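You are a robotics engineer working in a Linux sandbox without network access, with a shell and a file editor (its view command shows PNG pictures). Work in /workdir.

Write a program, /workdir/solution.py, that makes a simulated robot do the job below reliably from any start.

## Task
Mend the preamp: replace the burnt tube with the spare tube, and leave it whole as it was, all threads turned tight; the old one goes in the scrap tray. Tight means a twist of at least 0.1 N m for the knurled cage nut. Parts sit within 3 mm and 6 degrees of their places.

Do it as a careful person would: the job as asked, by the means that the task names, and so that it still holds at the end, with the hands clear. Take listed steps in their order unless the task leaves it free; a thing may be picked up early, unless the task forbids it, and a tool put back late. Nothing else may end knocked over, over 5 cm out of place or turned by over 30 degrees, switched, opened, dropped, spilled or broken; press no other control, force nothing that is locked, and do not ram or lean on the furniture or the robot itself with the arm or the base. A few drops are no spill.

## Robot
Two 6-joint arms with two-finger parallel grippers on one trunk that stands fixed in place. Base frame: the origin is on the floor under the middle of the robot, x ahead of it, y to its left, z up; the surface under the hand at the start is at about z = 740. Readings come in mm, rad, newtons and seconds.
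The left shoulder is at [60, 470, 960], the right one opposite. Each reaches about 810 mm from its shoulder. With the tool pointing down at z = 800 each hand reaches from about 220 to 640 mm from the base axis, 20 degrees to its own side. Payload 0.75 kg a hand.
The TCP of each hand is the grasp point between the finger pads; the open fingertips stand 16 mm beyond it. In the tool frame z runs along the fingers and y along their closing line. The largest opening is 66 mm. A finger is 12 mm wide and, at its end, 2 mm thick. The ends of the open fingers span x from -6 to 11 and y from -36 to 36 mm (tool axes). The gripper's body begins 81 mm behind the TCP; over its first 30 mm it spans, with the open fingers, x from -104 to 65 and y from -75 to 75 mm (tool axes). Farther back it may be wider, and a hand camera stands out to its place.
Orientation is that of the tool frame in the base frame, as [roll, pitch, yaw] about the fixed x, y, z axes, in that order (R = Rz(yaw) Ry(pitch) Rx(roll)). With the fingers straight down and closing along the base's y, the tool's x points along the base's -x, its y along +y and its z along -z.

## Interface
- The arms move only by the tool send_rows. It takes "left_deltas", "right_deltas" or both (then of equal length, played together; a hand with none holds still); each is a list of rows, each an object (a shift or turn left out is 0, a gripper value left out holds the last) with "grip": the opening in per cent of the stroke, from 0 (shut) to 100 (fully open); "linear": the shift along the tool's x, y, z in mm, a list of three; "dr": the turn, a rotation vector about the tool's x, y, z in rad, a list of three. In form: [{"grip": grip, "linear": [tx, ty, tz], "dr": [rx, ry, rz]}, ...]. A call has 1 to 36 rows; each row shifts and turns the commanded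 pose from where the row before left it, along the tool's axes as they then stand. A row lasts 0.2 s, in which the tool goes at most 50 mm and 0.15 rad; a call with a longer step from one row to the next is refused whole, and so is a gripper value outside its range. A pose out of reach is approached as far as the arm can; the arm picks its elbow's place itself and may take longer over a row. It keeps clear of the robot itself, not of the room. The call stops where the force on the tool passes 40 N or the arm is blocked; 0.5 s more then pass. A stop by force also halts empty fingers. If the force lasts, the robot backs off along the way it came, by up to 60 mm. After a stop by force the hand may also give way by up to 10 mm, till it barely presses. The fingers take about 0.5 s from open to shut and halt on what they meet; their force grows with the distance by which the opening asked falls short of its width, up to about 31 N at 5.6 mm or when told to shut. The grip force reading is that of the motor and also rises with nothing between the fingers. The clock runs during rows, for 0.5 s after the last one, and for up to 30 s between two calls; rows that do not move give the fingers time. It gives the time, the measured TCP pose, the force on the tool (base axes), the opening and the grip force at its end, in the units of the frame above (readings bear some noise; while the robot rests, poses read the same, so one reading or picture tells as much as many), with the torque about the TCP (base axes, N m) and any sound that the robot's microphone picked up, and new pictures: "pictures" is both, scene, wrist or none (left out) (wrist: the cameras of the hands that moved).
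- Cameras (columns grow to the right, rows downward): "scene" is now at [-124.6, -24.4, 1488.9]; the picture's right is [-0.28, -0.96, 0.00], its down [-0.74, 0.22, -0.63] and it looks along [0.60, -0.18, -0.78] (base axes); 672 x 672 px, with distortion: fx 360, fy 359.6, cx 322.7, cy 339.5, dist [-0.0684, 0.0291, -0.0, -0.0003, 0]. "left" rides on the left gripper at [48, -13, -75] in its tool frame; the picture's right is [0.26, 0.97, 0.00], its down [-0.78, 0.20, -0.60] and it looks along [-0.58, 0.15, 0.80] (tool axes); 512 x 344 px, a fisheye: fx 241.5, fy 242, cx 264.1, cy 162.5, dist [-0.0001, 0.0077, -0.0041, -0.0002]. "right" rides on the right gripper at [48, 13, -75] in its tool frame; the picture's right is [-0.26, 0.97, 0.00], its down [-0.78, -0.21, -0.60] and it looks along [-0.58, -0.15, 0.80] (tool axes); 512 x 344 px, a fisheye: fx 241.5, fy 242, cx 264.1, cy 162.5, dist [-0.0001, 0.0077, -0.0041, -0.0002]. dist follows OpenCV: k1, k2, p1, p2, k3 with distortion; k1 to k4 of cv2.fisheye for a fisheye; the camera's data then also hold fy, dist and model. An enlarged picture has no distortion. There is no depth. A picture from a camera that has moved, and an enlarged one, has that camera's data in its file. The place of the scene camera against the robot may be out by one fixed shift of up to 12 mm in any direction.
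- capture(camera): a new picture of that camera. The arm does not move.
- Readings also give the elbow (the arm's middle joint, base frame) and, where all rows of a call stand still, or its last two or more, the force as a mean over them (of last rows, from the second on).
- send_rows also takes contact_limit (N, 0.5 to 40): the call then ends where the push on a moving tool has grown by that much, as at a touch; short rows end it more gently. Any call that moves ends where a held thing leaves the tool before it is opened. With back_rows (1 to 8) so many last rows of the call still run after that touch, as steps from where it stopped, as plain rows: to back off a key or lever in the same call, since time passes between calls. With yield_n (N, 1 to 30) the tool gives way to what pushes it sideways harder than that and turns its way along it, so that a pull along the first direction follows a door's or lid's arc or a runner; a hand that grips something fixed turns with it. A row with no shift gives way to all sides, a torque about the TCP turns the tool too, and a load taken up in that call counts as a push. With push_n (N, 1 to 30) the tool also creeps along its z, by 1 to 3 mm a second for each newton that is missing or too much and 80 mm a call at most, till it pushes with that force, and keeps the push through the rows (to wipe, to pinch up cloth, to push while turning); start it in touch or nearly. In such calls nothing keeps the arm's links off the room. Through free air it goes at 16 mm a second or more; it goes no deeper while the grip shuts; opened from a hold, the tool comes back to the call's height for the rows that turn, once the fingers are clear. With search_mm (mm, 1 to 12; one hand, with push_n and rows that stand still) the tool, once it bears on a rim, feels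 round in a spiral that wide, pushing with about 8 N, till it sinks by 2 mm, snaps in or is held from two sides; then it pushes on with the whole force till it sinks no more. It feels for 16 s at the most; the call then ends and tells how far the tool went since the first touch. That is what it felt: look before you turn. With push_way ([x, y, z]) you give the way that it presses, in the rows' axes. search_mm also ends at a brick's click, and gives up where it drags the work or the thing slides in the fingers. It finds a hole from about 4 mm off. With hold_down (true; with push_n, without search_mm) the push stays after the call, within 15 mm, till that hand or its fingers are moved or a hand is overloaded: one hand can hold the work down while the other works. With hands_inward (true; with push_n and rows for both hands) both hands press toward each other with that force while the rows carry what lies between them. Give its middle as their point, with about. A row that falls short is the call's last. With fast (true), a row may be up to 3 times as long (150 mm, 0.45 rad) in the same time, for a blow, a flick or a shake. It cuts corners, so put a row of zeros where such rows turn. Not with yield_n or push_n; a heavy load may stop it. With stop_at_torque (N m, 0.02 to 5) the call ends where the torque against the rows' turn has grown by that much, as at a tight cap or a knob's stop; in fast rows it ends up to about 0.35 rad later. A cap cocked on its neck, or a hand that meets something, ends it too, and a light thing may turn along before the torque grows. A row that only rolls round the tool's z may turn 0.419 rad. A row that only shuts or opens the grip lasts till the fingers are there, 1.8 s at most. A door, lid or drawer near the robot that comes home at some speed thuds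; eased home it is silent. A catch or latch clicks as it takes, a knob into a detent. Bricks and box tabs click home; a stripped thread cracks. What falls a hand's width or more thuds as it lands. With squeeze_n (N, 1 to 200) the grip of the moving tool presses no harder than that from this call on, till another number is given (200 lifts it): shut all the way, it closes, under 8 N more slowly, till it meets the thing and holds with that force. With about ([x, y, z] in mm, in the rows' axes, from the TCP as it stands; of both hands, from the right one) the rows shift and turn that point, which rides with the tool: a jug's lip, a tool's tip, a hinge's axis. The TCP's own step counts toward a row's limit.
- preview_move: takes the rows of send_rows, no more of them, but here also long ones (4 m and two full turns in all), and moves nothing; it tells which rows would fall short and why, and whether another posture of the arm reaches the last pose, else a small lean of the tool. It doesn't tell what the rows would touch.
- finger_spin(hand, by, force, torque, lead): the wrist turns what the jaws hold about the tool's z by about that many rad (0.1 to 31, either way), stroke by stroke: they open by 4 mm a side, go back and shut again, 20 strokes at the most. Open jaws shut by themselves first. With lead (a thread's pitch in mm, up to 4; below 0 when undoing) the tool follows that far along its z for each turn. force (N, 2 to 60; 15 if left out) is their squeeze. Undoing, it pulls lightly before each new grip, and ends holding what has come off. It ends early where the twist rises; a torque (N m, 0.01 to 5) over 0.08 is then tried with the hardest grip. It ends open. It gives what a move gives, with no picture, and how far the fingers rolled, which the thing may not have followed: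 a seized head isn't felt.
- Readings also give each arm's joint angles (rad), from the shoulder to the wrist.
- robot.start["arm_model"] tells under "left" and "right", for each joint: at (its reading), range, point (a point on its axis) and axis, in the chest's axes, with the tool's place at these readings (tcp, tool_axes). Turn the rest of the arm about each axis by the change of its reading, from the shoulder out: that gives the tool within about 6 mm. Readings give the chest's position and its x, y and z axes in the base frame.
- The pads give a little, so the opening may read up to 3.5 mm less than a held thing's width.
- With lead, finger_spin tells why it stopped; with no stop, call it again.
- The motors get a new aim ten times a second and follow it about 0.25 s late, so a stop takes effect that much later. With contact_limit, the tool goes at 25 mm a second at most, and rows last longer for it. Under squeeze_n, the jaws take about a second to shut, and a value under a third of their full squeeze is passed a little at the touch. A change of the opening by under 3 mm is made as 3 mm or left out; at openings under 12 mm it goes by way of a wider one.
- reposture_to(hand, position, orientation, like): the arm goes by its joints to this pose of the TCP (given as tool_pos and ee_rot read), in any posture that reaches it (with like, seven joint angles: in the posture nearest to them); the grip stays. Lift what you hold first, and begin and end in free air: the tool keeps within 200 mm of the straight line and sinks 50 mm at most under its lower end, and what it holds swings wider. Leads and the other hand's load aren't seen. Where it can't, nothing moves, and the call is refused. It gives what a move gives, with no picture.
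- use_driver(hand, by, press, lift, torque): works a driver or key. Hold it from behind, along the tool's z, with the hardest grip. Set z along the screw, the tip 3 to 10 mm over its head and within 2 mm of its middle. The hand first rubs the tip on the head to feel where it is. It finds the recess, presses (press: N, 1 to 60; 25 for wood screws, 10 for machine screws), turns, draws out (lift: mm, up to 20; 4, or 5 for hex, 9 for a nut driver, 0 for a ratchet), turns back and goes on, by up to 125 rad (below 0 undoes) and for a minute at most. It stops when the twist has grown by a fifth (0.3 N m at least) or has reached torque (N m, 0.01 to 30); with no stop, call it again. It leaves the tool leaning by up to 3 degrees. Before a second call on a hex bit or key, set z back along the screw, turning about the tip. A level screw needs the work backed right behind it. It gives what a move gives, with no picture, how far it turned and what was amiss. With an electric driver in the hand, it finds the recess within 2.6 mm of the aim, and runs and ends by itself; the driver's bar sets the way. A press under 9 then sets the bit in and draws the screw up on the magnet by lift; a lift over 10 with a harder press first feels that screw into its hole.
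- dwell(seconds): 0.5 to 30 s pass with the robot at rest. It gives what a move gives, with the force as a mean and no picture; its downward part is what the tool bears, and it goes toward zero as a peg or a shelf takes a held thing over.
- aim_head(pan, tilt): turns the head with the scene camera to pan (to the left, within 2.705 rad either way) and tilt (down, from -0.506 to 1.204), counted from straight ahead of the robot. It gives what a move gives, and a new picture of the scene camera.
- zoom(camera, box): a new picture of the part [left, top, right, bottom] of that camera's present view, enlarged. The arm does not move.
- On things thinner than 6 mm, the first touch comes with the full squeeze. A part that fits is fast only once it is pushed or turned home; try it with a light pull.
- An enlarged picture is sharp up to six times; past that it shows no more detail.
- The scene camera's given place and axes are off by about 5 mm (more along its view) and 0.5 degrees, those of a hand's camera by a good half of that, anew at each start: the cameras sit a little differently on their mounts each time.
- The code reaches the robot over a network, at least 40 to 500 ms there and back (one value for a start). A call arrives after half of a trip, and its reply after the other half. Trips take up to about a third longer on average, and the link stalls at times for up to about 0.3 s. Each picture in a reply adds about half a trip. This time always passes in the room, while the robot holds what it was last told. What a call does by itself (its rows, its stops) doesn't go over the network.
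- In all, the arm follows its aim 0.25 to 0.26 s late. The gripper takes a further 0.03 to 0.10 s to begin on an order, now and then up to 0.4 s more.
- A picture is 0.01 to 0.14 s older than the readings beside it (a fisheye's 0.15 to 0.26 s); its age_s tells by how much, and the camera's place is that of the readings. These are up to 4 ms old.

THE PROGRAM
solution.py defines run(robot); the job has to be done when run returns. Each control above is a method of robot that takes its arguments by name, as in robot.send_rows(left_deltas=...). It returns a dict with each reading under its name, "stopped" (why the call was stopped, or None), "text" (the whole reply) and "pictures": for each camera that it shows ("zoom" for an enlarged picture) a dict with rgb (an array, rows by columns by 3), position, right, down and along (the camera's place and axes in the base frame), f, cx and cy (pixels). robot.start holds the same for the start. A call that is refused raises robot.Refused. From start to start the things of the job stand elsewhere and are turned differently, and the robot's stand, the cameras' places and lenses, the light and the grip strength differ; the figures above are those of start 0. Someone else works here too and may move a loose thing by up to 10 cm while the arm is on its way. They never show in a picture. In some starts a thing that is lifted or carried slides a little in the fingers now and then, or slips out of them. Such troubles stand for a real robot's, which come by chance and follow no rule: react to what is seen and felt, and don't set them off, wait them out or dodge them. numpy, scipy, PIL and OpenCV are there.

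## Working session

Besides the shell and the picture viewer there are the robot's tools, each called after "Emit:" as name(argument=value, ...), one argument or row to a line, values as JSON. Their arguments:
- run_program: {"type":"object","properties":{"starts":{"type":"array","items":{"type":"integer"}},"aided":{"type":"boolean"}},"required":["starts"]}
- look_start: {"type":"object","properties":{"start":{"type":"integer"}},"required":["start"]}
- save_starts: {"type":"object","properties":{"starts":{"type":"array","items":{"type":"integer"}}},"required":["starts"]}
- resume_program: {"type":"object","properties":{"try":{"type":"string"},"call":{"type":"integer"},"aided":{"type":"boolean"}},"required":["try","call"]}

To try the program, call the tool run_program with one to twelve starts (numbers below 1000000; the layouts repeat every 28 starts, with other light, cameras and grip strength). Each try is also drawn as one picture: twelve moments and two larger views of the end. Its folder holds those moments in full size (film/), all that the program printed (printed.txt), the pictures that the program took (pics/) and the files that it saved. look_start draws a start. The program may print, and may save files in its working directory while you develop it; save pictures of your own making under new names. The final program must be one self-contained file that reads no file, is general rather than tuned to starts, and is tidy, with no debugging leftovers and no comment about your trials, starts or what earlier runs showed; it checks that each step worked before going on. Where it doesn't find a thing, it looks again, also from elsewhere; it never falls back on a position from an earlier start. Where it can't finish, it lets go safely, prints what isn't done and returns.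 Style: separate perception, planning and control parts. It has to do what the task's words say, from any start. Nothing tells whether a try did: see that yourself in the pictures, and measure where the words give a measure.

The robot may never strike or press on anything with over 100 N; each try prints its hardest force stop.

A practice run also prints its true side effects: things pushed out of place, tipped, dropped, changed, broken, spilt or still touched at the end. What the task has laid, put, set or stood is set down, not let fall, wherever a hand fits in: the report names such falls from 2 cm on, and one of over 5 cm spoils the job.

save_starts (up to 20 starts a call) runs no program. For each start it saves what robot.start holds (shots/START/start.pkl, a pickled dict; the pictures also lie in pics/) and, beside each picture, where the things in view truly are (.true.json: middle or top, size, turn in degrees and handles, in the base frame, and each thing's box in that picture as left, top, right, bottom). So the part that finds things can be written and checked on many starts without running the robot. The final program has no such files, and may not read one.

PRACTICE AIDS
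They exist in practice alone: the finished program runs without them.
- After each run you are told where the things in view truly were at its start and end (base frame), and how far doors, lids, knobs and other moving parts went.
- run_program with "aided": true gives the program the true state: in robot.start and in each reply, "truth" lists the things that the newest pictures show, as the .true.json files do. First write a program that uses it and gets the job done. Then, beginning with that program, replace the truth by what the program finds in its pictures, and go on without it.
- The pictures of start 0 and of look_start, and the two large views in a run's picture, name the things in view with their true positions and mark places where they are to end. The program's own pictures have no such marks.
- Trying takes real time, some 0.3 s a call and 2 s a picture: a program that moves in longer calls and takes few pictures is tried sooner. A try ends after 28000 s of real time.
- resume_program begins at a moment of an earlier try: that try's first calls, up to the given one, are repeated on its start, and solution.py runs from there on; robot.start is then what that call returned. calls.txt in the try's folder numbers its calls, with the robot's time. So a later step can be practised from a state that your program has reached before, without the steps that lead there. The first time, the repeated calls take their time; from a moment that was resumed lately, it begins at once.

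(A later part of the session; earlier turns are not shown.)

```bash
cd /workdir && cat src/d_hand.py
```

```text
# ======================================================================
# Control: one arm with its gripper and camera
# ======================================================================

STROKE = 66.0
STIFFNESS = np.array([110.0, 120.0, 220.0, 42.0, 60.0, 14.0])
SELF_STEERING = {"push_n", "yield_n"}
STRETCH = np.array([0, -0.5, 1, 0, -0.5, 0])
ROLL = np.eye(6)[5]


class Link:
    """The line to the robot; it hands each reply's readings to both hands."""

    def __init__(self, robot):
        self.robot, self.reply, self.hands, self.moving, self.sounds = robot, robot.start, [], False, ""

    def call(self, control, **arguments):
        """Pictures are older than the readings beside them, so the arms come to rest before one is taken."""
        if self.moving and control in ("capture", "zoom"):
            self.call("dwell", seconds=0.5)
        self.moving = control in ("send_rows", "aim_head")
        try:
            reply = getattr(self.robot, control)(**arguments)
        except self.robot.Refused as refusal:
            raise Setback(f"the robot refused {control}: {refusal}") from refusal
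        if "left_tool_pos" in reply:
            self.reply = reply
            self.sounds += "".join(line for line in reply["text"].splitlines() if line.startswith("heard"))
            for hand in self.hands:
                hand.read(reply)
        return reply


class Arm:
    """Moves one soft arm. Each motor's aim is led ahead of its joint by what friction and load take."""

    def __init__(self, link, side):
        self.link, self.side, self.sign = link, side, 1 if side == "left" else -1
        start = link.reply
        chest = pose(start["chest position"], from_axes(start["chest axes"]))
        self.kinematics = Kinematics(link.robot.start["arm_model"][side], chest)
        self.model = ArmModel(self.kinematics)
        self.joints, self.held = None, None
        self.read(start)
        self.aim = self.felt_aim()
        link.hands.append(self)

    def read(self, reply):
        turn = Rotation.from_euler("xyz", reply[self.side + "_ee_rot"]).as_matrix()
        told = pose(reply[self.side + "_tool_pos"], turn)
        joints = np.array(reply[self.side + "_joint angles"], float)[JOINTS]
        scale = np.array([6, 6, 6, 900, 900, 900.0])
        slope = self.kinematics.jacobian(joints) * scale[:, None]
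        miss = twist_between(self.kinematics.forward(joints), told) * scale
        joints += np.linalg.solve(slope.T @ slope + 1500.0 ** 2 * np.eye(6), slope.T @ miss)
        if self.joints is not None:
            self.model.moved(norm((joints - self.joints) * [500, 500, 330, 200, 200, 100]))
        self.joints = joints
        self.opening = float(reply[self.side + "_grip_width"])
        self.squeeze = float(reply[self.side + "_grip_force"])
        self.force = np.array(reply[self.side + "_wrist_force"], float)
        self.torque = np.array(reply[self.side + "_ft_torque"], float)

    @property
    def frame(self):
        return self.model.tool(self.joints)

    @property
    def position(self):
        return self.frame[:3, 3]

    def miss(self, goal):
        return twist_between(self.frame, goal)

    def band(self, joints):
        """The leads at which each joint just moves backwards and forwards, with what the hand holds."""
        return self.friction(joints) + (self.lead_for(joints, self.held.weight * Z) if self.held else 0)

    def friction(self, joints):
        points = self.kinematics.chain(joints)[1]
        reach = norm((points[4] - points[1])[:2])
        return np.array([[-3.5, -14 - 0.062 * reach, -12.5, -2.5, -5.5, -4], [2.5, -2.5, 2.5, 3.5, 3.5, 4]]) / 1000

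    def felt_aim(self):
        """The motors' aim as their torques tell it."""
        _, points, axes = self.kinematics.chain(self.joints)
        torques = np.r_[(np.cross(points[4] - points[:3], self.force) * axes[:3]).sum(1) / 1000,
                        axes[3:] @ self.torque]
        return self.joints + self.friction(self.joints).mean(0) - (torques - [0, 0.7, 0.2, 0, 0, 0]) / STIFFNESS

    def within_reach(self, goal, elbow=ELBOW_LEAST):
        """The goal, leaned about the grasp point as far as is needed to keep the elbow bent."""
        shoulder, span = self.model.span(elbow)
        for _ in range(6):
            arm = carry(goal, -HAND_LENGTH * Z) - shoulder
            axis = np.cross(goal[:3, 2], unit(arm))
            if norm(arm) < span + 0.01 or norm(axis) < 0.2:
                break
            goal = twist_pose(np.r_[0, 0, 0, axis * (norm(arm) - span) / HAND_LENGTH / (axis @ axis)], goal[:3, 3]) @ goal
        return goal

    def solve(self, goal):
        """Motor angles that truly put the tool at goal, or None."""
        joints = self.model.joints_for(self.within_reach(goal))
        if joints is None:
            return None
        joints[5] = wrap(joints[5])
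        limits = self.kinematics.limits
        return joints if ((joints > limits[:, 0] + 0.04) & (joints < limits[:, 1] - 0.04)).all() else None

    def rows(self, aims):
        """Rows through the aims, split where a step is too long for one."""
        rows, before = [], self.aim
        for aim in aims:
            step = twist_between(self.kinematics.forward(before), self.kinematics.forward(aim))
            only_rolls = np.abs(aim - before)[:5].max() < 1e-9
            count = int(max(norm(step[:3]) / 46, norm(step[3:]) / (0.41 if only_rolls else 0.143))) + 1
            frames = [self.kinematics.forward(before + (aim - before) * part / count) for part in range(count + 1)]
            for first, second in zip(frames, frames[1:]):
                step = inv(first) @ second
                row = {"linear": step[:3, 3].tolist(), "dr": rotvec(step[:3, :3]).tolist()}
                rows.append({"dr": [0.0, 0.0, row["dr"][2]]} if only_rolls else row)
            before = aim
        return rows

    def send(self, rows, aim=None, **options):
        """Plays rows that end at aim; tells whether all of them ran."""
        whole = True
        for first in range(0, len(rows), 36):
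            reply = self.link.call("send_rows", **{self.side + "_deltas": rows[first:first + 36]}, **options)
            if reply["stopped"] or "out of reach" in reply["text"]:
                whole = False
                break
        if not whole or SELF_STEERING & set(options):
            self.aim = self.felt_aim()
        elif aim is not None:
            self.aim = aim
        if self.held and not self.feels(self.held):
            self.held.lose(fallen=True)
            name, self.held = self.held.name, None
            raise Setback(f"the {name} has slipped out of the fingers")
        return whole

    def feels(self, thing):
        return self.opening > thing.width - 5

    def drive(self, aims, rest=0, **options):
        return self.send(self.rows(aims) + [{}] * rest, aims[-1], **options)

    def lead_for(self, joints, force):
        """The further lead that makes the tool push with force."""
        return self.kinematics.jacobian(joints)[:3].T @ force / 1000 / STIFFNESS

    def follow(self, postures, push=None, rest=0, **options):
        """Takes the joints through the postures; with push (N) the tool is expected to touch something."""
        start, band = self.joints, self.band(self.joints)
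        lead, before, aims = np.clip(self.aim - start, *band), start, []
        for joints in postures:
            way, band = joints - before, self.band(joints)
            lead = lead + np.clip(np.where(way > 0, band[1], band[0]) - lead, -30 * abs(way), 30 * abs(way))
            aims.append(joints + lead + (0 if push is None else self.lead_for(joints, push)))
            before = joints
        whole = self.drive(aims, rest, **options)
        if whole and push is None:
            self.forgive_stretch()
            arrived = (np.abs(self.joints - start) > 0.004) & (np.abs(lead - band).min(0) < 0.001)
            self.aim = self.aim + np.where(arrived, 0.5, 0) * (self.joints + lead - self.aim)
            self.aim = np.clip(self.aim, self.joints + band[0] - 0.012, self.joints + band[1] + 0.012)
        return whole

    def forgive_stretch(self):
        """The robot solves a nearly stretched arm loosely; the elbow shows by how much."""
        lead, band = (self.aim - self.joints)[2], self.band(self.joints)[:, 2]
        self.aim = self.aim - STRETCH * (lead - np.clip(lead, *band))

    def line(self, goals, pace, start=None):
        """Postures along straight lines through the goals, at most pace mm apart."""
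        postures = [self.joints if start is None else start]
        frame = self.model.tool(postures[0])
        for goal in goals:
            twist = twist_between(frame, goal)
            count = int(max(norm(twist[:3]) / pace, norm(twist[3:]) / min(0.12, pace / 150))) + 1
            for part in (np.arange(count) + 1) / count:
                joints = self.solve(twist_pose(twist * part, frame[:3, 3]) @ frame)
                if joints is None or np.abs(joints - postures[-1]).max() > 1.0:
                    raise Setback(f"the {self.side} hand cannot reach {goal[:3, 3].round()}")
                postures.append(joints)
            frame = goal
        return postures[1:]

    def glide(self, *goals, pace=20.0, **options):
        return self.follow(self.line(goals, pace), **options)

    def arc(self, start, end, pace):
        """Postures along a straight line in joint space."""
        frames = self.kinematics.skeletons(np.linspace(start, end, 13))[2]
        steps = np.array([twist_between(before, after) for before, after in zip(frames, frames[1:])])
        length = np.linalg.norm(steps[:, :3], axis=1).max() / pace
        turn = np.linalg.norm(steps[:, 3:], axis=1).max() / min(0.125, pace / 240)
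        return list(np.linspace(start, end, int(12 * max(length, turn)) + 2)[1:])

    def press(self, force, rest=1, steps=2):
        """Pushes with about this force (N) beyond the friction; tells how far the tool gave way along it."""
        start, band = self.position, self.band(self.joints)
        lead = self.lead_for(self.joints, force)
        slack = band.mean(0) + np.clip(8 * lead, *(band - band.mean(0)))
        self.drive([self.joints + slack + lead * (i + 1) / steps for i in range(steps)], rest)
        return float((self.position - start) @ unit(force))

    def feel_in(self):
        """Lets the held thing, which bears on a rim, feel round for the hole under a light push."""
        self.send([{}] * 3, push_n=3, search_mm=5, push_way=(-self.frame[2, :3]).tolist())

    def relax(self, *then, **options):
        """Aims at the middle of each joint's friction, where the arm neither pushes nor creeps, then plays rows."""
        aim = self.joints + self.band(self.joints).mean(0)
        return self.send(self.rows([aim]) + list(then), aim, **options)

    def correction(self, goal, point, tolerances):
        """What is amiss, and the step of the fewest and finest joints that mends it (None when all is well)."""
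        across, height, tilt = tolerances
        weights = across / np.array([across, across, height, tilt, tilt, tilt])
        here, goal = carry(self.frame, point), self.within_reach(goal)
        miss = np.r_[carry(goal, point) - here, self.miss(goal)[3:]] * weights
        slope = self.kinematics.jacobian(self.joints)
        slope[:3] += np.cross(slope[3:].T, here - self.position).T
        slope *= weights[:, None]
        choices = [[3, 4, 5], [0, 3, 4, 5], [0, 1, 3, 4, 5], [0, 2, 3, 4, 5], [0, 1, 2, 3, 4, 5]]
        stretched = self.joints[2] < ELBOW_LEAST - 0.08 and norm(miss[3:]) < 3 * across
        if max(norm(miss[:2]), abs(miss[2]), 0 if stretched else norm(miss[3:])) < across:
            return miss / weights, None
        for used in choices[:3] if stretched else choices:
            step = np.zeros(6)
            step[used] = np.linalg.solve(slope[:, used].T @ slope[:, used] + 9 * np.eye(len(used)),
                                         slope[:, used].T @ miss)
            if norm(miss - slope @ step) < 0.7 * across:
                break
        return miss / weights, step

    def settle(self, goal, point=0 * Z, across=0.5, height=1.2, tilt=0.012, tries=7):
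        """Brings a point of the tool to where goal has it; the last millimetres are the wrist's."""
        for attempt in range(tries + 1):
            lenience = 1 if attempt < tries - 1 else 3
            miss, step = self.correction(goal, point, (across, height * lenience, tilt * lenience))
            if step is None or attempt == tries:
                return miss
            start, band = self.joints, self.band(self.joints)
            moving = np.abs(step) > 0.0008
            lead = np.where(moving, np.where(step > 0, band[1], band[0]), band.mean(0))
            if self.drive([start + step * moving + lead], rest=1):
                self.forgive_stretch()
                self.aim = self.aim + np.where(moving, 0.6, 0) * np.clip(self.joints + lead - self.aim, -0.012, 0.012)

    @property
    def wrist(self):
        """The last joint's angle, counted anticlockwise as seen from behind the hand."""
        return self.sign * self.joints[5]

    def roll(self, angle, pace=0.41, push=0 * Z, **options):
        """Turns the last joint alone, all others relaxed but for the push."""
        relaxed = self.joints + self.band(self.joints).mean(0) + self.lead_for(self.joints, push)
        count = int(abs(angle) / pace) + 1
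        return self.drive([relaxed + ROLL * self.sign * angle * i / count for i in range(count + 1)], **options)

    def wind(self, angle):
        """Turns the last joint on by a small angle; tells the twist (N m) that it then meets."""
        self.drive([self.aim + ROLL * self.sign * angle], rest=2)
        return float(np.sign(angle) * self.torque @ self.kinematics.forward(self.joints)[:3, 2])


def grip_row(opening):
    return {"grip": float(np.clip(100 * opening / STROKE, 0, 100))}


class Hand(Arm):
    """An arm with its fingers and its camera."""

    def __init__(self, link, side):
        super().__init__(link, side)
        picture = link.call("capture", camera=side)["pictures"][side]
        self.lens = View(picture)
        self.mount = inv(self.kinematics.forward(self.joints)) @ self.lens.frame

    def grip(self, opening, rest=0, **options):
        return self.send([grip_row(opening)] + [{}] * rest, **options)

    def fingers(self, margin=1.5):
        return finger_solids(self.opening, margin=margin), self.frame

    def view(self, box=None, finest=np.inf):
        if box is None:
            view = View(self.link.call("capture", camera=self.side)["pictures"][self.side])
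        else:
            view = View(self.link.call("zoom", camera=self.side, box=list(box))["pictures"]["zoom"], finest)
        view.frame = self.frame @ self.mount
        return view

    def close_view(self, points, grain=4.0):
        """An enlarged picture of these points (grain pixels a mm at most), or the plain one where they fill most of it."""
        self.lens.frame = self.frame @ self.mount
        return self.view(self.lens.box_round(points, 24, 110), grain * norm(points.mean(0) - self.lens.eye))

    def find_mount(self, openings=(66, 24)):
        """Measures where the camera sits against the fingertips."""
        views = []
        for opening in openings:
            self.grip(opening, rest=1)
            views.append((self.view((150, 50, 380, 204)), self.opening))
        spread, supports = np.array([2.5, 2.5, 2.5, 0.005, 0.005, 0.005]), []
        doubt, pivot = np.diag(spread ** 2), self.mount[:3, 3].copy()
        for view, opening in views:
            view.frame = self.mount
            bodies = [(finger_solids(opening, BLACK), np.eye(4))]
            start = None if supports else search_picture(view, bodies, [], 12 * Z, 36)
            fit = fit_edges(view, bodies, [], pivot, doubt, (24, 14, 8, 5, 3), start=start)
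            supports.append(fit.support)
            if fit.holds(0.6):
                self.mount, doubt = inv(fit.motion) @ self.mount, fit.covariance
        return min(supports) >= 0.6

    def register(self, view, landmarks, others, pivot, slacks, least=40, widest=54, support=0.45):
        """Corrects the arm's model by where the landmarks show in its camera's view.

        slacks are how far they may have moved on the table (mm), tried in turn till they fit well. The
        result is their share of the correction, or None where the picture does not show them.
        """
        slope, arm_doubt = self.model.doubt(self.joints, pivot)
        others, best = [*others, self.fingers(2.5)], None
        for slack in slacks:
            own = np.diag(np.square([slack, slack, 0, 0, 0, min(slack / 50, 0.15)]))
            doubt = arm_doubt + own
            blur = view.focal[0] * np.sqrt(np.trace(doubt[:3, :3])) / norm(pivot - view.eye)
            rolls = (-0.07, -0.035, 0, 0.035, 0.07) if doubt[5, 5] > 0.02 ** 2 else (0,)
            start = search_picture(view, landmarks, others, pivot, min(widest, 3 * blur), rolls) if min(widest, blur) > 5 else None
            fit = fit_edges(view, landmarks, others, pivot, doubt, (12, 8, 5, 3), start=start)
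            if best is None or fit.merit > 1.12 * best[0].merit:
                best = fit, own, doubt
            if fit.holds(0.6, least):
                break
        fit, own, doubt = best
        if not fit.holds(support, least):
            return None
        self.model.learn(slope, doubt, -fit.twist, fit.covariance)
        view.frame = self.frame @ self.mount
        return twist_pose(own @ np.linalg.solve(doubt, fit.twist), pivot)

    def outline(self):
        """Rough solids of the whole arm, for what it hides from the scene camera."""
        (elbow,), (wrist,), _ = self.model.skeletons(self.joints[None])
        bodies = [([Box((-35, 35), (-65, 65), (-80, 20), UNKNOWN), Box((-40, 70), (-85, 85), (-110, -65), UNKNOWN),
                    Box((-125, 45), (-45, 45), (-235, -88), UNKNOWN)], self.frame)]
        for start, end in ((self.kinematics.shoulder, elbow), (elbow, wrist)):
            turn = Rotation.align_vectors([unit(end - start)], [Z])[0].as_matrix()
            bodies.append(([Cylinder(0, 0, 55, (-40, norm(end - start) + 30), UNKNOWN)], pose(start, turn)))
        return bodies
```

```bash
cd /workdir && awk 'length > 120 {print FILENAME":"FNR": "$0}' src/*.py
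```

```text
src/ba_vision.py:386:     motions = [motions_about(pivot, shifts, np.tile(Z * yaw, (len(shifts), 1))) for yaw in lattice(0, 0, (-turn, turn), 0.045)[:, 2]]
src/ba_vision.py:387:     return best_motion(view, bodies, others, np.vstack(motions), max(1.5, 0.7 * step * view.focal[0] / norm(pivot - view.eye)))
src/bb_parts.py:145:     ends = sorted([side * slot + edge for side in (-1, 1) for slot in (40, 54, 68) for edge in (-3.7, 3.7)] + [-106, 106])
src/bc_find.py:57:         woody = colours[(green > 0.62 * red) & (green < 0.93 * red) & (blue > 0.35 * red) & (blue < 0.74 * red) & (red > 60)]
src/bc_find.py:106:     """Lays a thing near that one of the spots where the picture bears it out best; tells how well edges and marks do."""
src/bc_find.py:111:         fit = fit_edges(shades.view, [thing.body], others, thing.middle, (8, 8, 2, 0.02, 0.02, 0.15), (6, 4, 3), start=start)
src/bc_find.py:133:         return cv2.fillConvexPoly(np.zeros(self.room.shape, np.uint8), cv2.convexHull(cells[:, ::-1].astype(np.int32)), 1)
src/bc_find.py:136:         """The table's top spans the largest even patch of wood, the points that things stand on, and the patches between."""
src/bd_fallen.py:11:     """A picture, out by slack mm, with the bodies that are known to stand in it; covers spoil all that is in line with them."""
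src/bd_fallen.py:44:     """Poses of a nut or the bar round a point: where all pictures show its colour, or the last shows it on the table."""
src/bd_fallen.py:53:             turns = [np.c_[level, axis, np.cross(level, axis)] @ rot(Y * tilt) for tilt in np.linspace(-1, 1, 5) * np.pi / 2]
src/bd_fallen.py:121:     """Of the poses in which a nut or the bar looks alike, one with its top up (on edge: its x axis), turned as it last was."""
src/c_kin.py:125:         postures = self.kinematics.postures(shifted(frames, -self.state[self.FOOT])) - self._bend(USUAL_POSTURE, self.state)
src/cc_plan.py:63:     usable = (postures[:, 2] > ELBOW_EASY) & (room.min(1) > 0.12) & (postures[:, 4] > 0.3) & (np.abs(postures[:, 3]) < 2.2)
src/cc_plan.py:83:         return low, high, np.where(np.abs(low - high).max(1) > 1.5, np.inf, np.maximum(strain(arm, low), strain(arm, high)))
src/cc_plan.py:120:     return [(pose(Y * along) @ face @ pad_grasp(top, yaw * DEG, pitch * DEG), ((pitch - 18) / 25) ** 2 + abs(along) / 12)
src/cc_plan.py:129:     """The poses in which the thing is just as it is at frame; a round one is best taken where the fingers close level."""
src/d_hand.py:100:             goal = twist_pose(np.r_[0, 0, 0, axis * (norm(arm) - span) / HAND_LENGTH / (axis @ axis)], goal[:3, 3]) @ goal
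src/d_hand.py:300:         """An enlarged picture of these points (grain pixels a mm at most), or the plain one where they fill most of it."""
src/d_hand.py:335:             start = search_picture(view, landmarks, others, pivot, min(widest, 3 * blur), rolls) if min(widest, blur) > 5 else None
src/e_bench.py:67:             fit = fit_edges(view, bodies, others, preamp.middle, (15, 15, 8, 0.009, 0.009, 0.06), (16, 10, 6, 4, 3), start=start)
src/e_bench.py:110:         return [spot[:3, 3] for score, spot in shades.matches(part.marks, BENCH, yaws_of(part), count=2) if score > 0.72]
src/e_bench.py:155:         return self.search(thing, Shades(hand.view(), [*covers, hand.fingers(3)]), square(pose(point), 220), hand.close_view)
src/e_bench.py:191:         motion = hand.register(view or hand.view(), [part.body for part in parts], others, pivot, (self.preamp.doubt, 10))
src/e_bench.py:206:             marked = [] if thing is self.tray else shades.matches(thing.marks, square(thing.spot, 24), yaws, cell=2, count=1)
src/e_bench.py:209:         support = np.interp(shades.score(thing.marks, thing.spot), (0.5, 0.75), (0.6 if thing.doubt > 2 else 0.45, 0.25))
src/e_bench.py:210:         motion = hand.register(view, [thing.body], others, thing.middle, [thing.doubt], 16, 0, support - 0.12 * thing.denials)
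src/e_bench.py:220:         """Measures how the held thing sits in the fingers, also after a long slide; tells whether the picture showed it."""
src/e_bench.py:228:             return fit_edges(view, [thing.body], others, pivot, axes @ np.diag(spread ** 2) @ axes.T, (14, 10, 6, 4, 3), start=start)
src/e_bench.py:241:         """How far (mm, rad) a part that has been let go is from its place on the preamp; None where it does not show."""
src/e_bench.py:245:         motion = hand.register(view, [thing.body for thing in rest], [*others, (part.bulk, part.frame)], pivot, [self.preamp.doubt])
src/f_job.py:67:             self.travel(hand, upright(carry(bench.preamp.frame, (-back, 60 * hand.sign, height)), yaw * DEG * hand.sign))
src/f_job.py:85:         sightings = [bench.sighting(bench.scene_view(point + lattice((-120, 120), (-130, 130), (-50, 90), 300)), part, bench.arms())]
src/f_job.py:109:         if part in bench.tubes and bench.tray.known and norm(point - bench.tray.middle) < 200 and self.look_in_tray(part):
src/f_job.py:254:         """Sets the held thing down at the best of the places, on the table or in a vessel, and lets go once it bears."""
src/f_job.py:301:             hand.settle(tool(part.entry + 4), carry(part.place, Z * part.lead), across=0.5, height=2, tilt=0.008, tries=5)
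src/f_job.py:330:         """Where only one end of the held part is on its post, swings the other end across its own; tells whether it was so."""
src/f_job.py:353:         """The tool with this point of it on the nut's post and its last joint at wrist, as upright as its reach allows."""
src/f_job.py:368:         return self.over_post(hand, nut, NUT_FOOT + max(6 + 0.45 * (nut.place[2, 3] - NUT_FOOT), 5.6 + 14 * lean), wrist)
src/f_job.py:371:         """Shuts the fingers on a nut on its post with the last joint at wrist, coming from afar or from the last stroke.
src/f_job.py:493:         """Turns on in small steps to the end of the stroke; tells whether the twist has risen to that of a tight nut."""
```

```bash
cd /workdir && cat src/e_bench.py && cat devrun.py && cat ed.py
```

```text
# ======================================================================
# Perception: what is known of the bench, and the looks that keep it true
# ======================================================================

LIKELY = 0.82


class Bench:
    def __init__(self, link, hands):
        self.link, self.hands = link, hands
        self.preamp = Preamp("preamp")
        self.tubes = [Tube("tube", pose((0, y, TUBE_FOOT)), self.preamp) for y in SOCKET_YS]
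        self.bar = Bar("clamp bar", pose(Z * BAR_FOOT), self.preamp)
        self.cage = Cage("cage", pose(Z * CAGE_FOOT), self.preamp)
        self.nuts = [Nut(name, pose((0, y, NUT_FOOT)), self.preamp)
                     for name, y in (("right nut", -POST_Y), ("left nut", POST_Y))]
        self.spare, self.tray, self.stand = Tube("spare tube"), Tray("scrap tray"), Stand("tube stand")
        self.leaflet, self.trunk = Leaflet("leaflet"), Trunk("trunk", np.eye(4))
        self.movable = [self.tray, self.stand, self.cage, self.bar, *self.nuts, *self.tubes, self.spare]
        self.scene_fix, self.wide, self.free = np.eye(4), None, FreeTable()

    def things(self, *without):
        """All things whose place is known."""
        return [thing for thing in (self.preamp, self.leaflet, self.trunk, *self.movable)
                if thing.known and thing not in without]

    def obstacles(self, *without):
        return [thing for thing in self.things(*without) if thing.bearer not in self.hands]

    def bodies(self, *without):
        return [thing.body for thing in self.things(*without)]

    def assembly(self):
        return [self.preamp, *(thing for thing in self.movable if thing.bearer is self.preamp and not thing.askew)]

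    def arms(self):
        return [body for hand in self.hands for body in hand.outline()]

    def covers(self, *without):
        """What may hide a thing on the table from the scene camera."""
        tall = [thing for thing in self.things(*without) if thing.corners[:, 2].max() > TABLE + 45]
        return [(thing.bulk, thing.frame) for thing in tall] + self.arms()

    def scene_view(self, points=None):
        box = None if points is None else self.wide.box_round(points, 10, 112)
        if box is None:
            view = self.wide = View(self.link.call("capture", camera="scene")["pictures"]["scene"])
        else:
            view = View(self.link.call("zoom", camera="scene", box=box)["pictures"]["zoom"])
        view.frame = self.scene_fix @ view.frame
        return view

    def find_preamp(self):
        """Finds the preamp with the scene camera; its known size also tells that camera's height and tilt."""
        preamp, before, closed = self.preamp, self.preamp.place, self.cage.bearer is self.preamp
        arms = self.arms()
        shades = Shades(self.scene_view(), arms)
        for score, spot in shades.matches(preamp.closed_marks if closed else preamp.marks, BENCH, angles(60), cell=4):
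            if score < 0.7:
                break
            preamp.lay(spot)
            view, parts = self.scene_view(preamp.corners), self.assembly()
            bodies, others = [part.body for part in parts], arms + [part.body for part in self.movable if part.askew]
            start = search_picture(view, bodies, others, preamp.middle, 30, (-0.03, 0, 0.03), stride=3)
            fit = fit_edges(view, bodies, others, preamp.middle, (15, 15, 8, 0.009, 0.009, 0.06), (16, 10, 6, 4, 3), start=start)
            if fit.holds(0.33, 100):
                seen = fit.motion @ preamp.frame
                preamp.lay(seen)
                self.scene_fix = preamp.frame @ inv(seen) @ self.scene_fix
                return True
        preamp.place = before
        return False

    def find_leaflet(self):
        shades = Shades(self.scene_view(), self.covers(self.leaflet))
        behind = square(self.preamp.frame @ pose(X * 230), 170)
        yaws = yaw_of(self.preamp.frame) + np.arange(-36, 37, 4) * DEG
        self.leaflet.lay(shades.matches(self.leaflet.marks, behind, yaws, cell=4, count=1)[0][1])

    def survey(self):
        """Checks with the scene camera that what lies on the table is still there, and looks for what is not."""
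        shades = Shades(self.scene_view(), self.covers())
        for thing in self.movable:
            if thing.bearer is not None or thing.fallen:
                continue
            shades.cover(self.covers(thing))
            if thing.place is not None:
                yaws = yaw_of(thing.spot) + np.array([-6, 0, 6]) * DEG
                if (shades.share_seen(thing.marks, thing.spot) < 0.85
                        or shades.matches(thing.marks, square(thing.spot, 9), yaws, count=1)[0][0] > LIKELY):
                    continue
            self.search(thing, shades, BENCH, self.scene_view)
        shades.cover(self.covers())
        self.free.update(shades, np.vstack([thing.corners for thing in self.obstacles(self.trunk, self.leaflet)]))

    def over_seat(self, part):
        """Tells whether a lost part was last known over its seat."""
        return norm((part.last - self.preamp.frame @ part.seat)[:2, 3]) < 60

    def sighting(self, view, part, covers, slack=1.5):
        things = self.things(part)
        alike = [(other.bulk, other.frame) for other in things if part.topples and other.shade == part.shade]
        return Sighting(view, [*covers, *alike], [other.body for other in things], slack)

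    def hints(self, part):
        """Points of the table where the scene camera shows something of a part's colour."""
        shades = Shades(self.scene_view(), [(other.bulk, other.frame) for other in self.things(part)] + self.arms())
        return [spot[:3, 3] for score, spot in shades.matches(part.marks, BENCH, yaws_of(part), count=2) if score > 0.72]

    def find_fallen(self, part, sightings, point, support=0.55):
        """Works out from several pictures how a fallen part lies round a point; tells whether they show it."""
        seat = self.preamp.frame @ part.seat
        guesses = colour_guesses(part, sightings, point) if part.topples else seat_guesses(part, seat)
        frame = pose_of_fallen(part, guesses, sightings, self.obstacles(part), support)
        if frame is None:
            return False
        part.bearer, part.doubt = self.preamp, 3.0
        part.fallen = part.askew = part.on_edge = False
        part.put(right_way_up(part, frame))
        level = part.frame[2, 2] > np.cos(4 * DEG)
        if isinstance(part, Nut) and level and norm((part.place - part.seat)[:3, 3]) < 5:
            part.place = shifted(part.seat, Z * THREAD)
        elif level and part.frame[2, 3] < TABLE + 2:
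            part.lay(part.frame)
        else:
            part.askew, part.on_edge = True, isinstance(part, Bar) and part.frame[2, 0] > 0.7
        return True

    def locate_askew(self, hand, part):
        """Measures with the hand's camera how a part lies askew; tells whether it may still be there."""
        self.bearings(hand)
        sighting = self.sighting(hand.close_view(part.corners, 2.5), part, [hand.fingers(2.5)])
        for spread in (1.5, 5):
            frame, (fit,) = fit_loose(part, part.frame, [sighting], np.r_[spread, spread, 1, np.full(3, part.play / 3)])
            if fit.holds(0.55, 16) or spread < 2 and fit.holds(0.35):
                part.put(at_rest(part, frame, self.obstacles(part), sighting.view.eye))
                return True
        return fit.count < 16

    def find_in_tray(self, hand, tube):
        """Tells whether the hand's camera shows the burnt tube lying within the tray's walls."""
        shades, floor = Shades(hand.view(), [hand.fingers(3)]), TABLE + TRAY_FLOOR
        (score, spot), = shades.matches(tube.burnt_marks, square(self.tray.spot, 75), yaws_of(tube), floor, count=1)
        if score < 0.65 or (np.abs((inv(self.tray.frame) @ spot)[:2, 3]) > (56, 38)).any():
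            return False
        tube.lay(spot, floor)
        tube.hand_to(self.tray)
        return True

    def scan(self, hand, thing, point):
        """Looks for a thing round a point of the table with a hand's camera."""
        covers = [(other.bulk, other.frame) for other in self.things(thing) if other.middle[2] > TABLE + 40]
        return self.search(thing, Shades(hand.view(), [*covers, hand.fingers(3)]), square(pose(point), 220), hand.close_view)

    def search(self, thing, shades, area, close_view):
        """Lays the thing where the picture shows its marks and a close view best bears out its edges."""
        before, others = thing.place, self.things(thing)
        last, best = thing.last if before is None else before, (0.0, None)
        tall = [(other.bulk, other.frame) for other in others if other.middle[2] > TABLE + 40]

        def taken(spot):
            return any(type(other) is type(thing) and norm(other.middle[:2] - spot[:2, 3]) < 18 for other in others)

        for score, spot in shades.matches(thing.marks, area, yaws_of(thing), count=4):
            if score < LIKELY - 0.1 or taken(spot) or best[0] > 0.45:
                continue
            thing.lay(spot)
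            view = close_view(thing.corners)
            close = Shades(view, tall, shades.table)
            spot = close.matches(thing.marks, square(spot, 14), yaws_of(thing, 6 * DEG), cell=2, count=1)[0][1]
            spots = [spot, *(spot @ reversal for reversal in thing.reversals)]
            support, score = lay_by_picture(thing, spots, close, [other.body for other in others])
            borne_out = support > np.interp(score, (0.55, 0.62, 0.78), (1, 0.65, 0.4))
            if borne_out and support * score > best[0] and not taken(thing.spot):
                best = support * score, thing.spot
        if best[1] is None:
            thing.place = before
            return False
        reversed_ = thing.period == np.pi and last is not None and last[:3, 0] @ best[1][:3, 0] < 0
        thing.lay(best[1] @ flat(0 * Z, np.pi * reversed_))
        thing.doubt = 5.0
        return True

    def bearings(self, hand, view=None):
        """Lets the hand find itself against the preamp; tells whether it did."""
        parts = self.assembly()
        pivot = carry(self.preamp.frame, Z * 90)
        others = self.bodies(*parts)
        motion = hand.register(view or hand.view(), [part.body for part in parts], others, pivot, (self.preamp.doubt, 10))
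        if motion is not None:
            self.preamp.lay(motion @ self.preamp.frame)
            self.preamp.doubt = 0.2
        return motion is not None

    def locate(self, hand, thing):
        """Measures with the hand's camera where a thing on the table lies; tells whether it is there.

        Less proof is asked of a thing that was denied here and has been found again since.
        """
        view, before, others = hand.close_view(thing.corners), thing.place, self.bodies(thing)
        shades = Shades(view, [hand.fingers(3)])
        if thing.doubt > 2:
            yaws = yaw_of(thing.spot) + (np.arange(-16, 17, 4) * DEG if thing.period else np.zeros(1))
            marked = [] if thing is self.tray else shades.matches(thing.marks, square(thing.spot, 24), yaws, cell=2, count=1)
            lay_by_picture(thing, [thing.spot, *(spot for _, spot in marked)], shades, [*others, hand.fingers(2.5)])
            thing.doubt = 8.0
        support = np.interp(shades.score(thing.marks, thing.spot), (0.5, 0.75), (0.6 if thing.doubt > 2 else 0.45, 0.25))
        motion = hand.register(view, [thing.body], others, thing.middle, [thing.doubt], 16, 0, support - 0.12 * thing.denials)
        thing.denials = min(thing.denials + 1, 3) if motion is None else 0
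        if motion is None:
            thing.place = before
            return False
        thing.lay(motion @ thing.spot)
        thing.doubt = 1.0
        return True

    def measure_hold(self, hand):
        """Measures how the held thing sits in the fingers, also after a long slide; tells whether the picture showed it."""
        thing, axes = hand.held, np.kron(np.eye(2), hand.frame[:3, :3])
        view = hand.view() if isinstance(thing, (Bar, Cage)) else hand.close_view(thing.corners)
        others, pivot = [*self.bodies(thing), hand.fingers(1.5)], carry(hand.frame, PAD)

        def fitted(slide, x=0.0, z=0.0, pitch=0.0):
            spread = np.array([slide, 0.4, slide, 0.02, 0.03 * slide, 0.015])
            start = twist_pose(axes @ (x, 0, z, 0, pitch, 0), pivot)
            return fit_edges(view, [thing.body], others, pivot, axes @ np.diag(spread ** 2) @ axes.T, (14, 10, 6, 4, 3), start=start)

        fit = fitted(thing.doubt)
        if not fit.holds(0.62, 16):
            starts = itertools.product((-7, 0, 7), (0, 6), (-0.2, 0, 0.2))
            slid = max((fitted(7, *start) for start in starts), key=lambda fit: fit.merit)
            fit = slid if slid.merit > 1.25 * fit.merit and slid.holds(0.55, 16) else fit
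        if fit.holds(0.45, 16):
            thing.put(fit.motion @ thing.frame)
            thing.doubt = 0.7
        return fit.holds(0.45, 16)

    def measure_seat(self, hand, part):
        """How far (mm, rad) a part that has been let go is from its place on the preamp; None where it does not show."""
        view, rest = hand.view(), [thing for thing in self.assembly() if thing is not part]
        others = [*self.bodies(*self.assembly()), hand.fingers(2.5)]
        pivot = carry(self.preamp.frame, Z * 90)
        motion = hand.register(view, [thing.body for thing in rest], [*others, (part.bulk, part.frame)], pivot, [self.preamp.doubt])
        if motion is not None:
            self.preamp.lay(motion @ self.preamp.frame)
        others += [thing.body for thing in rest]
        fit = fit_edges(view, [part.body], others, part.middle, (1.5, 1.5, 4, 0.03, 0.03, 0.02), (14, 10, 6, 4, 3))
        return fit.twist if fit.holds(0.45, 16) else None

    def burnt_tube(self):
        """The tube whose dome has gone milky, or None where the picture leaves a doubt."""
        view = self.scene_view(np.vstack([tube.corners for tube in self.tubes]))
        mottles = [mottle(view, tube) for tube in self.tubes]
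        least, second = np.sort(mottles)[:2]
        return self.tubes[int(np.argmin(mottles))] if least < 0.6 * second else None
import dev
from dev import *
import time, traceback
class Logged:
    def __init__(s,r):
        s._r=r; s.start=r.start; s.Refused=r.Refused; s.n=0; s.truth={}; s.t=r.start.get('time',0); s.note(r.start)
    def note(s,r):
        seen={}
        for t in r.get('truth',[]):
            if 'centre' in t: seen.setdefault(t['name'],[]).append(t)
        s.truth.update(seen); s.fresh=set(seen) if 'truth' in r else getattr(s,'fresh',set())
    def __getattr__(s,name):
        def f(**kw):
            t0=time.time(); r=getattr(s._r,name)(**kw); s.n+=1
            open('timing.txt','a').write(f"{s.n} {name} {time.time()-t0:.2f} {r.get('time',0)} {t0:.2f}\n")
            s.note(r)
            if 'time' in r: s.t=r['time']
            extra=[l for l in r['text'].split('\n') if not l.startswith(('left_','right_','chest','head','time','left joints','right joints')) and 'times;' not in l and 'stops so far' not in l and l!='taken' and l!=r['stopped']]
            if extra or r['stopped']: print(f'   #{s.n} {name}:',r['stopped'],extra)
            return r
        return f
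ROBOT=[None]; WIDE=[]
def fmt(tw): return f"{tw[:3].round(1)} {np.degrees(tw[3:]).round(1)}"
NAMES={'cage':'tube cage','preamp':'tube preamp','right nut':'knurled cage nut','left nut':'knurled cage nut','tube':'burnt tube','leaflet':'preamp leaflet'}
OFF=[np.zeros(3)]
def versus(thing):
    """estimate minus truth (less the world offset)"""
    r=ROBOT[0]; name=NAMES.get(thing.name,thing.name); ts=r.truth.get(name)
    if not ts or thing.place is None or name not in r.fresh: return ''
    m=thing.middle-OFF[0]; t=min(ts,key=lambda t:norm(m-t['centre']))
    tilt=np.degrees(np.arccos(np.clip(thing.frame[2,2],-1,1)))
    yaw=np.degrees(yaw_of(thing.spot if isinstance(thing,Tube) and tilt>60 else thing.frame))
    return f"[{thing.name}: est-true {(m-t['centre']).round(1)} tilt {tilt:.1f}/{t['tilt']} yaw {yaw:.1f}/{t['yaw']} true {t['centre']}]"
def strip(v):
    v=copy.copy(v); v.tones=None; return v
def instrument():
    fe=dev.fit_edges
    def fit(view,bodies,others,pivot,spread,*a,**k):
        f=fe(view,bodies,others,pivot,spread,*a,**k); n=ROBOT[0].n; who=sys._getframe(1).f_code.co_name
        if who=='fit_loose' and sys._getframe(3).f_code.co_name!='locate_askew': return f
        if who=='fitted' and sys._getframe(1).f_locals['slide']==7:
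            WIDE.append(f)
            if len(WIDE)==18: b=max(WIDE,key=lambda f:f.merit); print(f'      wide n={b.count} s={b.support:.2f} {fmt(b.twist)}'); WIDE.clear()
            return f
        print(f'   fit#{n} {who} n={f.count} s={f.support:.2f} {fmt(f.twist)}')
        try:
            im=overlay(view,[(s,f.motion@fr) for s,fr in bodies],others,scale=1.5 if view.fisheye else 1)
            cv2.imwrite(f'fit{n:03}.jpg',label(im,f'{n} {who} {f.support:.2f}')[:,:,::-1])
            v=copy.copy(view); v.tones=None; pickle.dump((v,bodies,others,pivot,spread),open(f'fit{n:03}.pkl','wb'))
        except Exception as e: print('overlay',e)
        return f
    dev.fit_edges=fit
    def wrapm(cls,name,show):
        if not hasattr(cls,name): return
        g=getattr(cls,name)
        def h(*a,**k):
            r=g(*a,**k); t=show(r,*a,**k)
            if t is not None: print(f'  #{ROBOT[0].n} t{ROBOT[0].t:.0f} {name} {t}')
            return r
        setattr(cls,name,h)
    def pre(r,b):
        t=ROBOT[0].truth.get('burnt tube')
        if r and t and not OFF[0].any(): OFF[0]=np.r_[b.preamp.frame[:2,3]-t[0]['centre'][:2],0]
        return f"{r} {b.preamp.frame[:3,3] if r else ''} yaw {np.degrees(yaw_of(b.preamp.frame)) if r else 0:.2f} offset {OFF[0]} fix {fmt(twist_between(b.wide.frame,b.scene_fix@b.wide.frame))}"
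    wrapm(Bench,'find_preamp',pre)
    wrapm(Bench,'find_leaflet',lambda r,b: versus(b.leaflet))
    wrapm(Bench,'search',lambda r,b,t,*a,**k: f'{t.name} {r} {versus(t)}')
    wrapm(Bench,'find_fallen',lambda r,b,t,*a: f'{t.name} {r} askew {t.askew} edge {t.on_edge} {carry(inv(b.preamp.frame),t.middle).round() if t.known else ""} {versus(t)}')
    wrapm(Bench,'find_in_tray',lambda r,b,h,t: f'{r} {carry(inv(b.tray.frame),t.middle).round() if t.known else ""} {versus(t)}')
    def sm(r,sh,marks,area,yaws,level=TABLE,**k):
        if level!=TABLE:
            pickle.dump((strip(sh.view),r),open(f'tray{ROBOT[0].n:03}.pkl','wb')); return f'{r[0][0]:.2f}'
    wrapm(Shades,'matches',sm)
    wrapm(Bench,'locate_askew',lambda r,b,h,t: f'{r} {versus(t)}')
    wrapm(dev,'fit_loose',lambda r,p,f,S,sp: None if sys._getframe(2).f_code.co_name!='locate_askew' else f'{r[1][0].support:.2f}/{r[1][0].count} {fmt(r[1][0].twist)}')
    pf=dev.pose_of_fallen
    def pof(part,g,S,*a):
        f=pf(part,g,S,*a); n=ROBOT[0].n
        try:
            print(f'  #{n} pose_of_fallen',None if f is None else [f'{x.support:.2f}/{x.count}' for x in dev.fit_loose(part,f,S,np.r_[3,3,3,.1,.1,.1])[1]])
            pickle.dump((copy.copy(part).__class__,g,[(strip(x.view),x.others) for x in S],f),open(f'fallen{n:03}.pkl','wb'))
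        except Exception as e: print('pof',e)
        return f
    dev.pose_of_fallen=pof
    wrapm(Bench,'locate',lambda r,b,h,t,*a,**k: f'{r} {versus(t)}')
    wrapm(Bench,'measure_hold',lambda r,b,h,*a,**k: f'{r} open {h.opening} {versus(h.held)}')
    wrapm(Bench,'measure_seat',lambda r,b,h,p: f'{None if r is None else fmt(r)} {versus(p)}')
    wrapm(Arm,'settle',lambda r,*a,**k: fmt(r))
    wrapm(Arm,'press',lambda r,h,f,*a,**k: f'{f} -> {r:.1f} open {h.opening} F {h.force}')
    wrapm(Arm,'feel_in',lambda r,h: f'open {h.opening} pos {h.position}')
    wrapm(Arm,'roll',lambda r,h,a,*b,**k: f'{a:.2f} -> {h.wrist:.2f} open {h.opening} T {h.torque@h.frame[:3,2]:.2f} pos {h.position}')
    wrapm(Arm,'glide',lambda r,h,*g,**k: f'{r} miss {fmt(h.miss(h.within_reach(g[-1])))} F {h.force}')
    wrapm(Worker,'go',lambda r,w,h,g,*a,**k: f'{h.side} {g[:3,3].round()} miss {fmt(h.miss(h.within_reach(g)))} q {h.joints}')
    def sp(c,th):
        if c is None: return 'NONE'
        def d(f):
            t=f@c.grasp; q=c.hand.model.postures(t[None])[0]
            return f"{t[:3,3].round()} lean {np.degrees(np.arccos(min(1,-t[2,2]))):.0f} az {np.degrees(np.arctan2(-t[1,2],-t[0,2])):.0f} cam{'up' if t[2,0]>0 else 'dn'} e{q[2]:.1f} r{q[3]:.1f}"
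        return f"{th.name} {c.hand.side[0]} {c.cost:.1f}: {d(th.frame@c.turn)} -> {d(c.goal)}"
    wrapm(dev,'plan_carry',lambda r,h,th,*a,**k: sp(r,th))
    wrapm(Arm,'wind',lambda r,h,a: f'{h.wrist:.2f} T {r:.3f} open {h.opening} sq {h.squeeze} pos {h.position}')
    wrapm(Worker,'press_home',lambda r,w,h,p: f'{r} {fmt(twist_between(w.bench.preamp.frame@p,h.held.frame))}')
    wrapm(Worker,'swing_in',lambda r,w,h,p: f'{r} {h.position}')
    wrapm(Worker,'clasp',lambda r,w,h,t: f'open {h.opening} sq {h.squeeze} {versus(t)}')
    wrapm(dev,'mottle',lambda r,*a: f'{r:.2f}')
    def stepwrap(name):
        g=getattr(Job,name)
        def h(w,*a):
            print('=====',name,*[x.name for x in a]); checkpoint(w,f'{ROBOT[0].n:03}') if name!='find_fallen' else None
            return g(w,*a)
        setattr(Job,name,h)
    for name in ('orient','find_fallen','remove','scrap','fit','fasten','recover','leave'): stepwrap(name)
def checkpoint(w,tag):
    link=w.link; r=link.robot; rep=link.reply; link.robot=None; link.reply=None
    pickle.dump((r.n,w,OFF[0]),open(f'ck_{tag}.pkl','wb')); link.robot=r; link.reply=rep
    print('CHECKPOINT',tag,'call',r.n,'t',r.t)
def begin(robot,path=None):
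    robot=ROBOT[0]=Logged(robot); instrument()
    if isinstance(path,(list,tuple)):
        now=np.array([np.array(robot.start[s+'_joint angles'],float)[JOINTS] for s in ('left','right')])
        path=min(path,key=lambda p:norm(np.array([h.joints for h in pickle.load(open('/workdir/runs/'+p,'rb'))[1].hands])-now)); print('RESUMED',path)
    if path is None: return robot,getattr(dev,'Job',Worker)(robot)
    robot.n,w,OFF[0]=pickle.load(open('/workdir/runs/'+path,'rb')); w.link.robot=robot; w.link.reply=robot.start; w.link.moving=True
    w.__class__=getattr(dev,'Job',Worker)
    return robot,w
def go(robot,ck=None,body=None):
    out=sys.stdout; sys.stdout=open('log.txt','w',buffering=1)
    try:
        robot,w=begin(robot,ck)
        if body: body(robot,w)
        else: w.work(); w.leave()
    except BaseException:
        traceback.print_exc(file=sys.stdout); print('CRASH',traceback.format_exc()[-600:],file=out)
    sys.stdout.close(); sys.stdout=out
    print(*[l[24:90] for l in open('log.txt').read().split('\n') if l.startswith('Setback')][:6],sep='\n')
    print('LEFT',len(w.steps_left()))
def tshow(*names):
    for n in names:
        for t in ROBOT[0].truth.get(n,[]): print('   truth',n,t['centre'],t['yaw'],t['tilt'],t['foot_top_z'],'' if n in ROBOT[0].fresh else 'OLD')
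import os
def path(p): return '/workdir/'+p if os.path.exists('/workdir/'+p) else '/workdir/src/'+p
def sub(p,a,b):
    p=path(p); s=open(p).read(); assert a in s,(p,a); assert s.count(a)==1,(p,a,s.count(a)); open(p,'w').write(s.replace(a,b))
def between(p,a,b,new):
    p=path(p); s=open(p).read(); i=s.index(a); j=s.index(b,i) if b else len(s); open(p,'w').write(s[:i]+new+s[j:])
```

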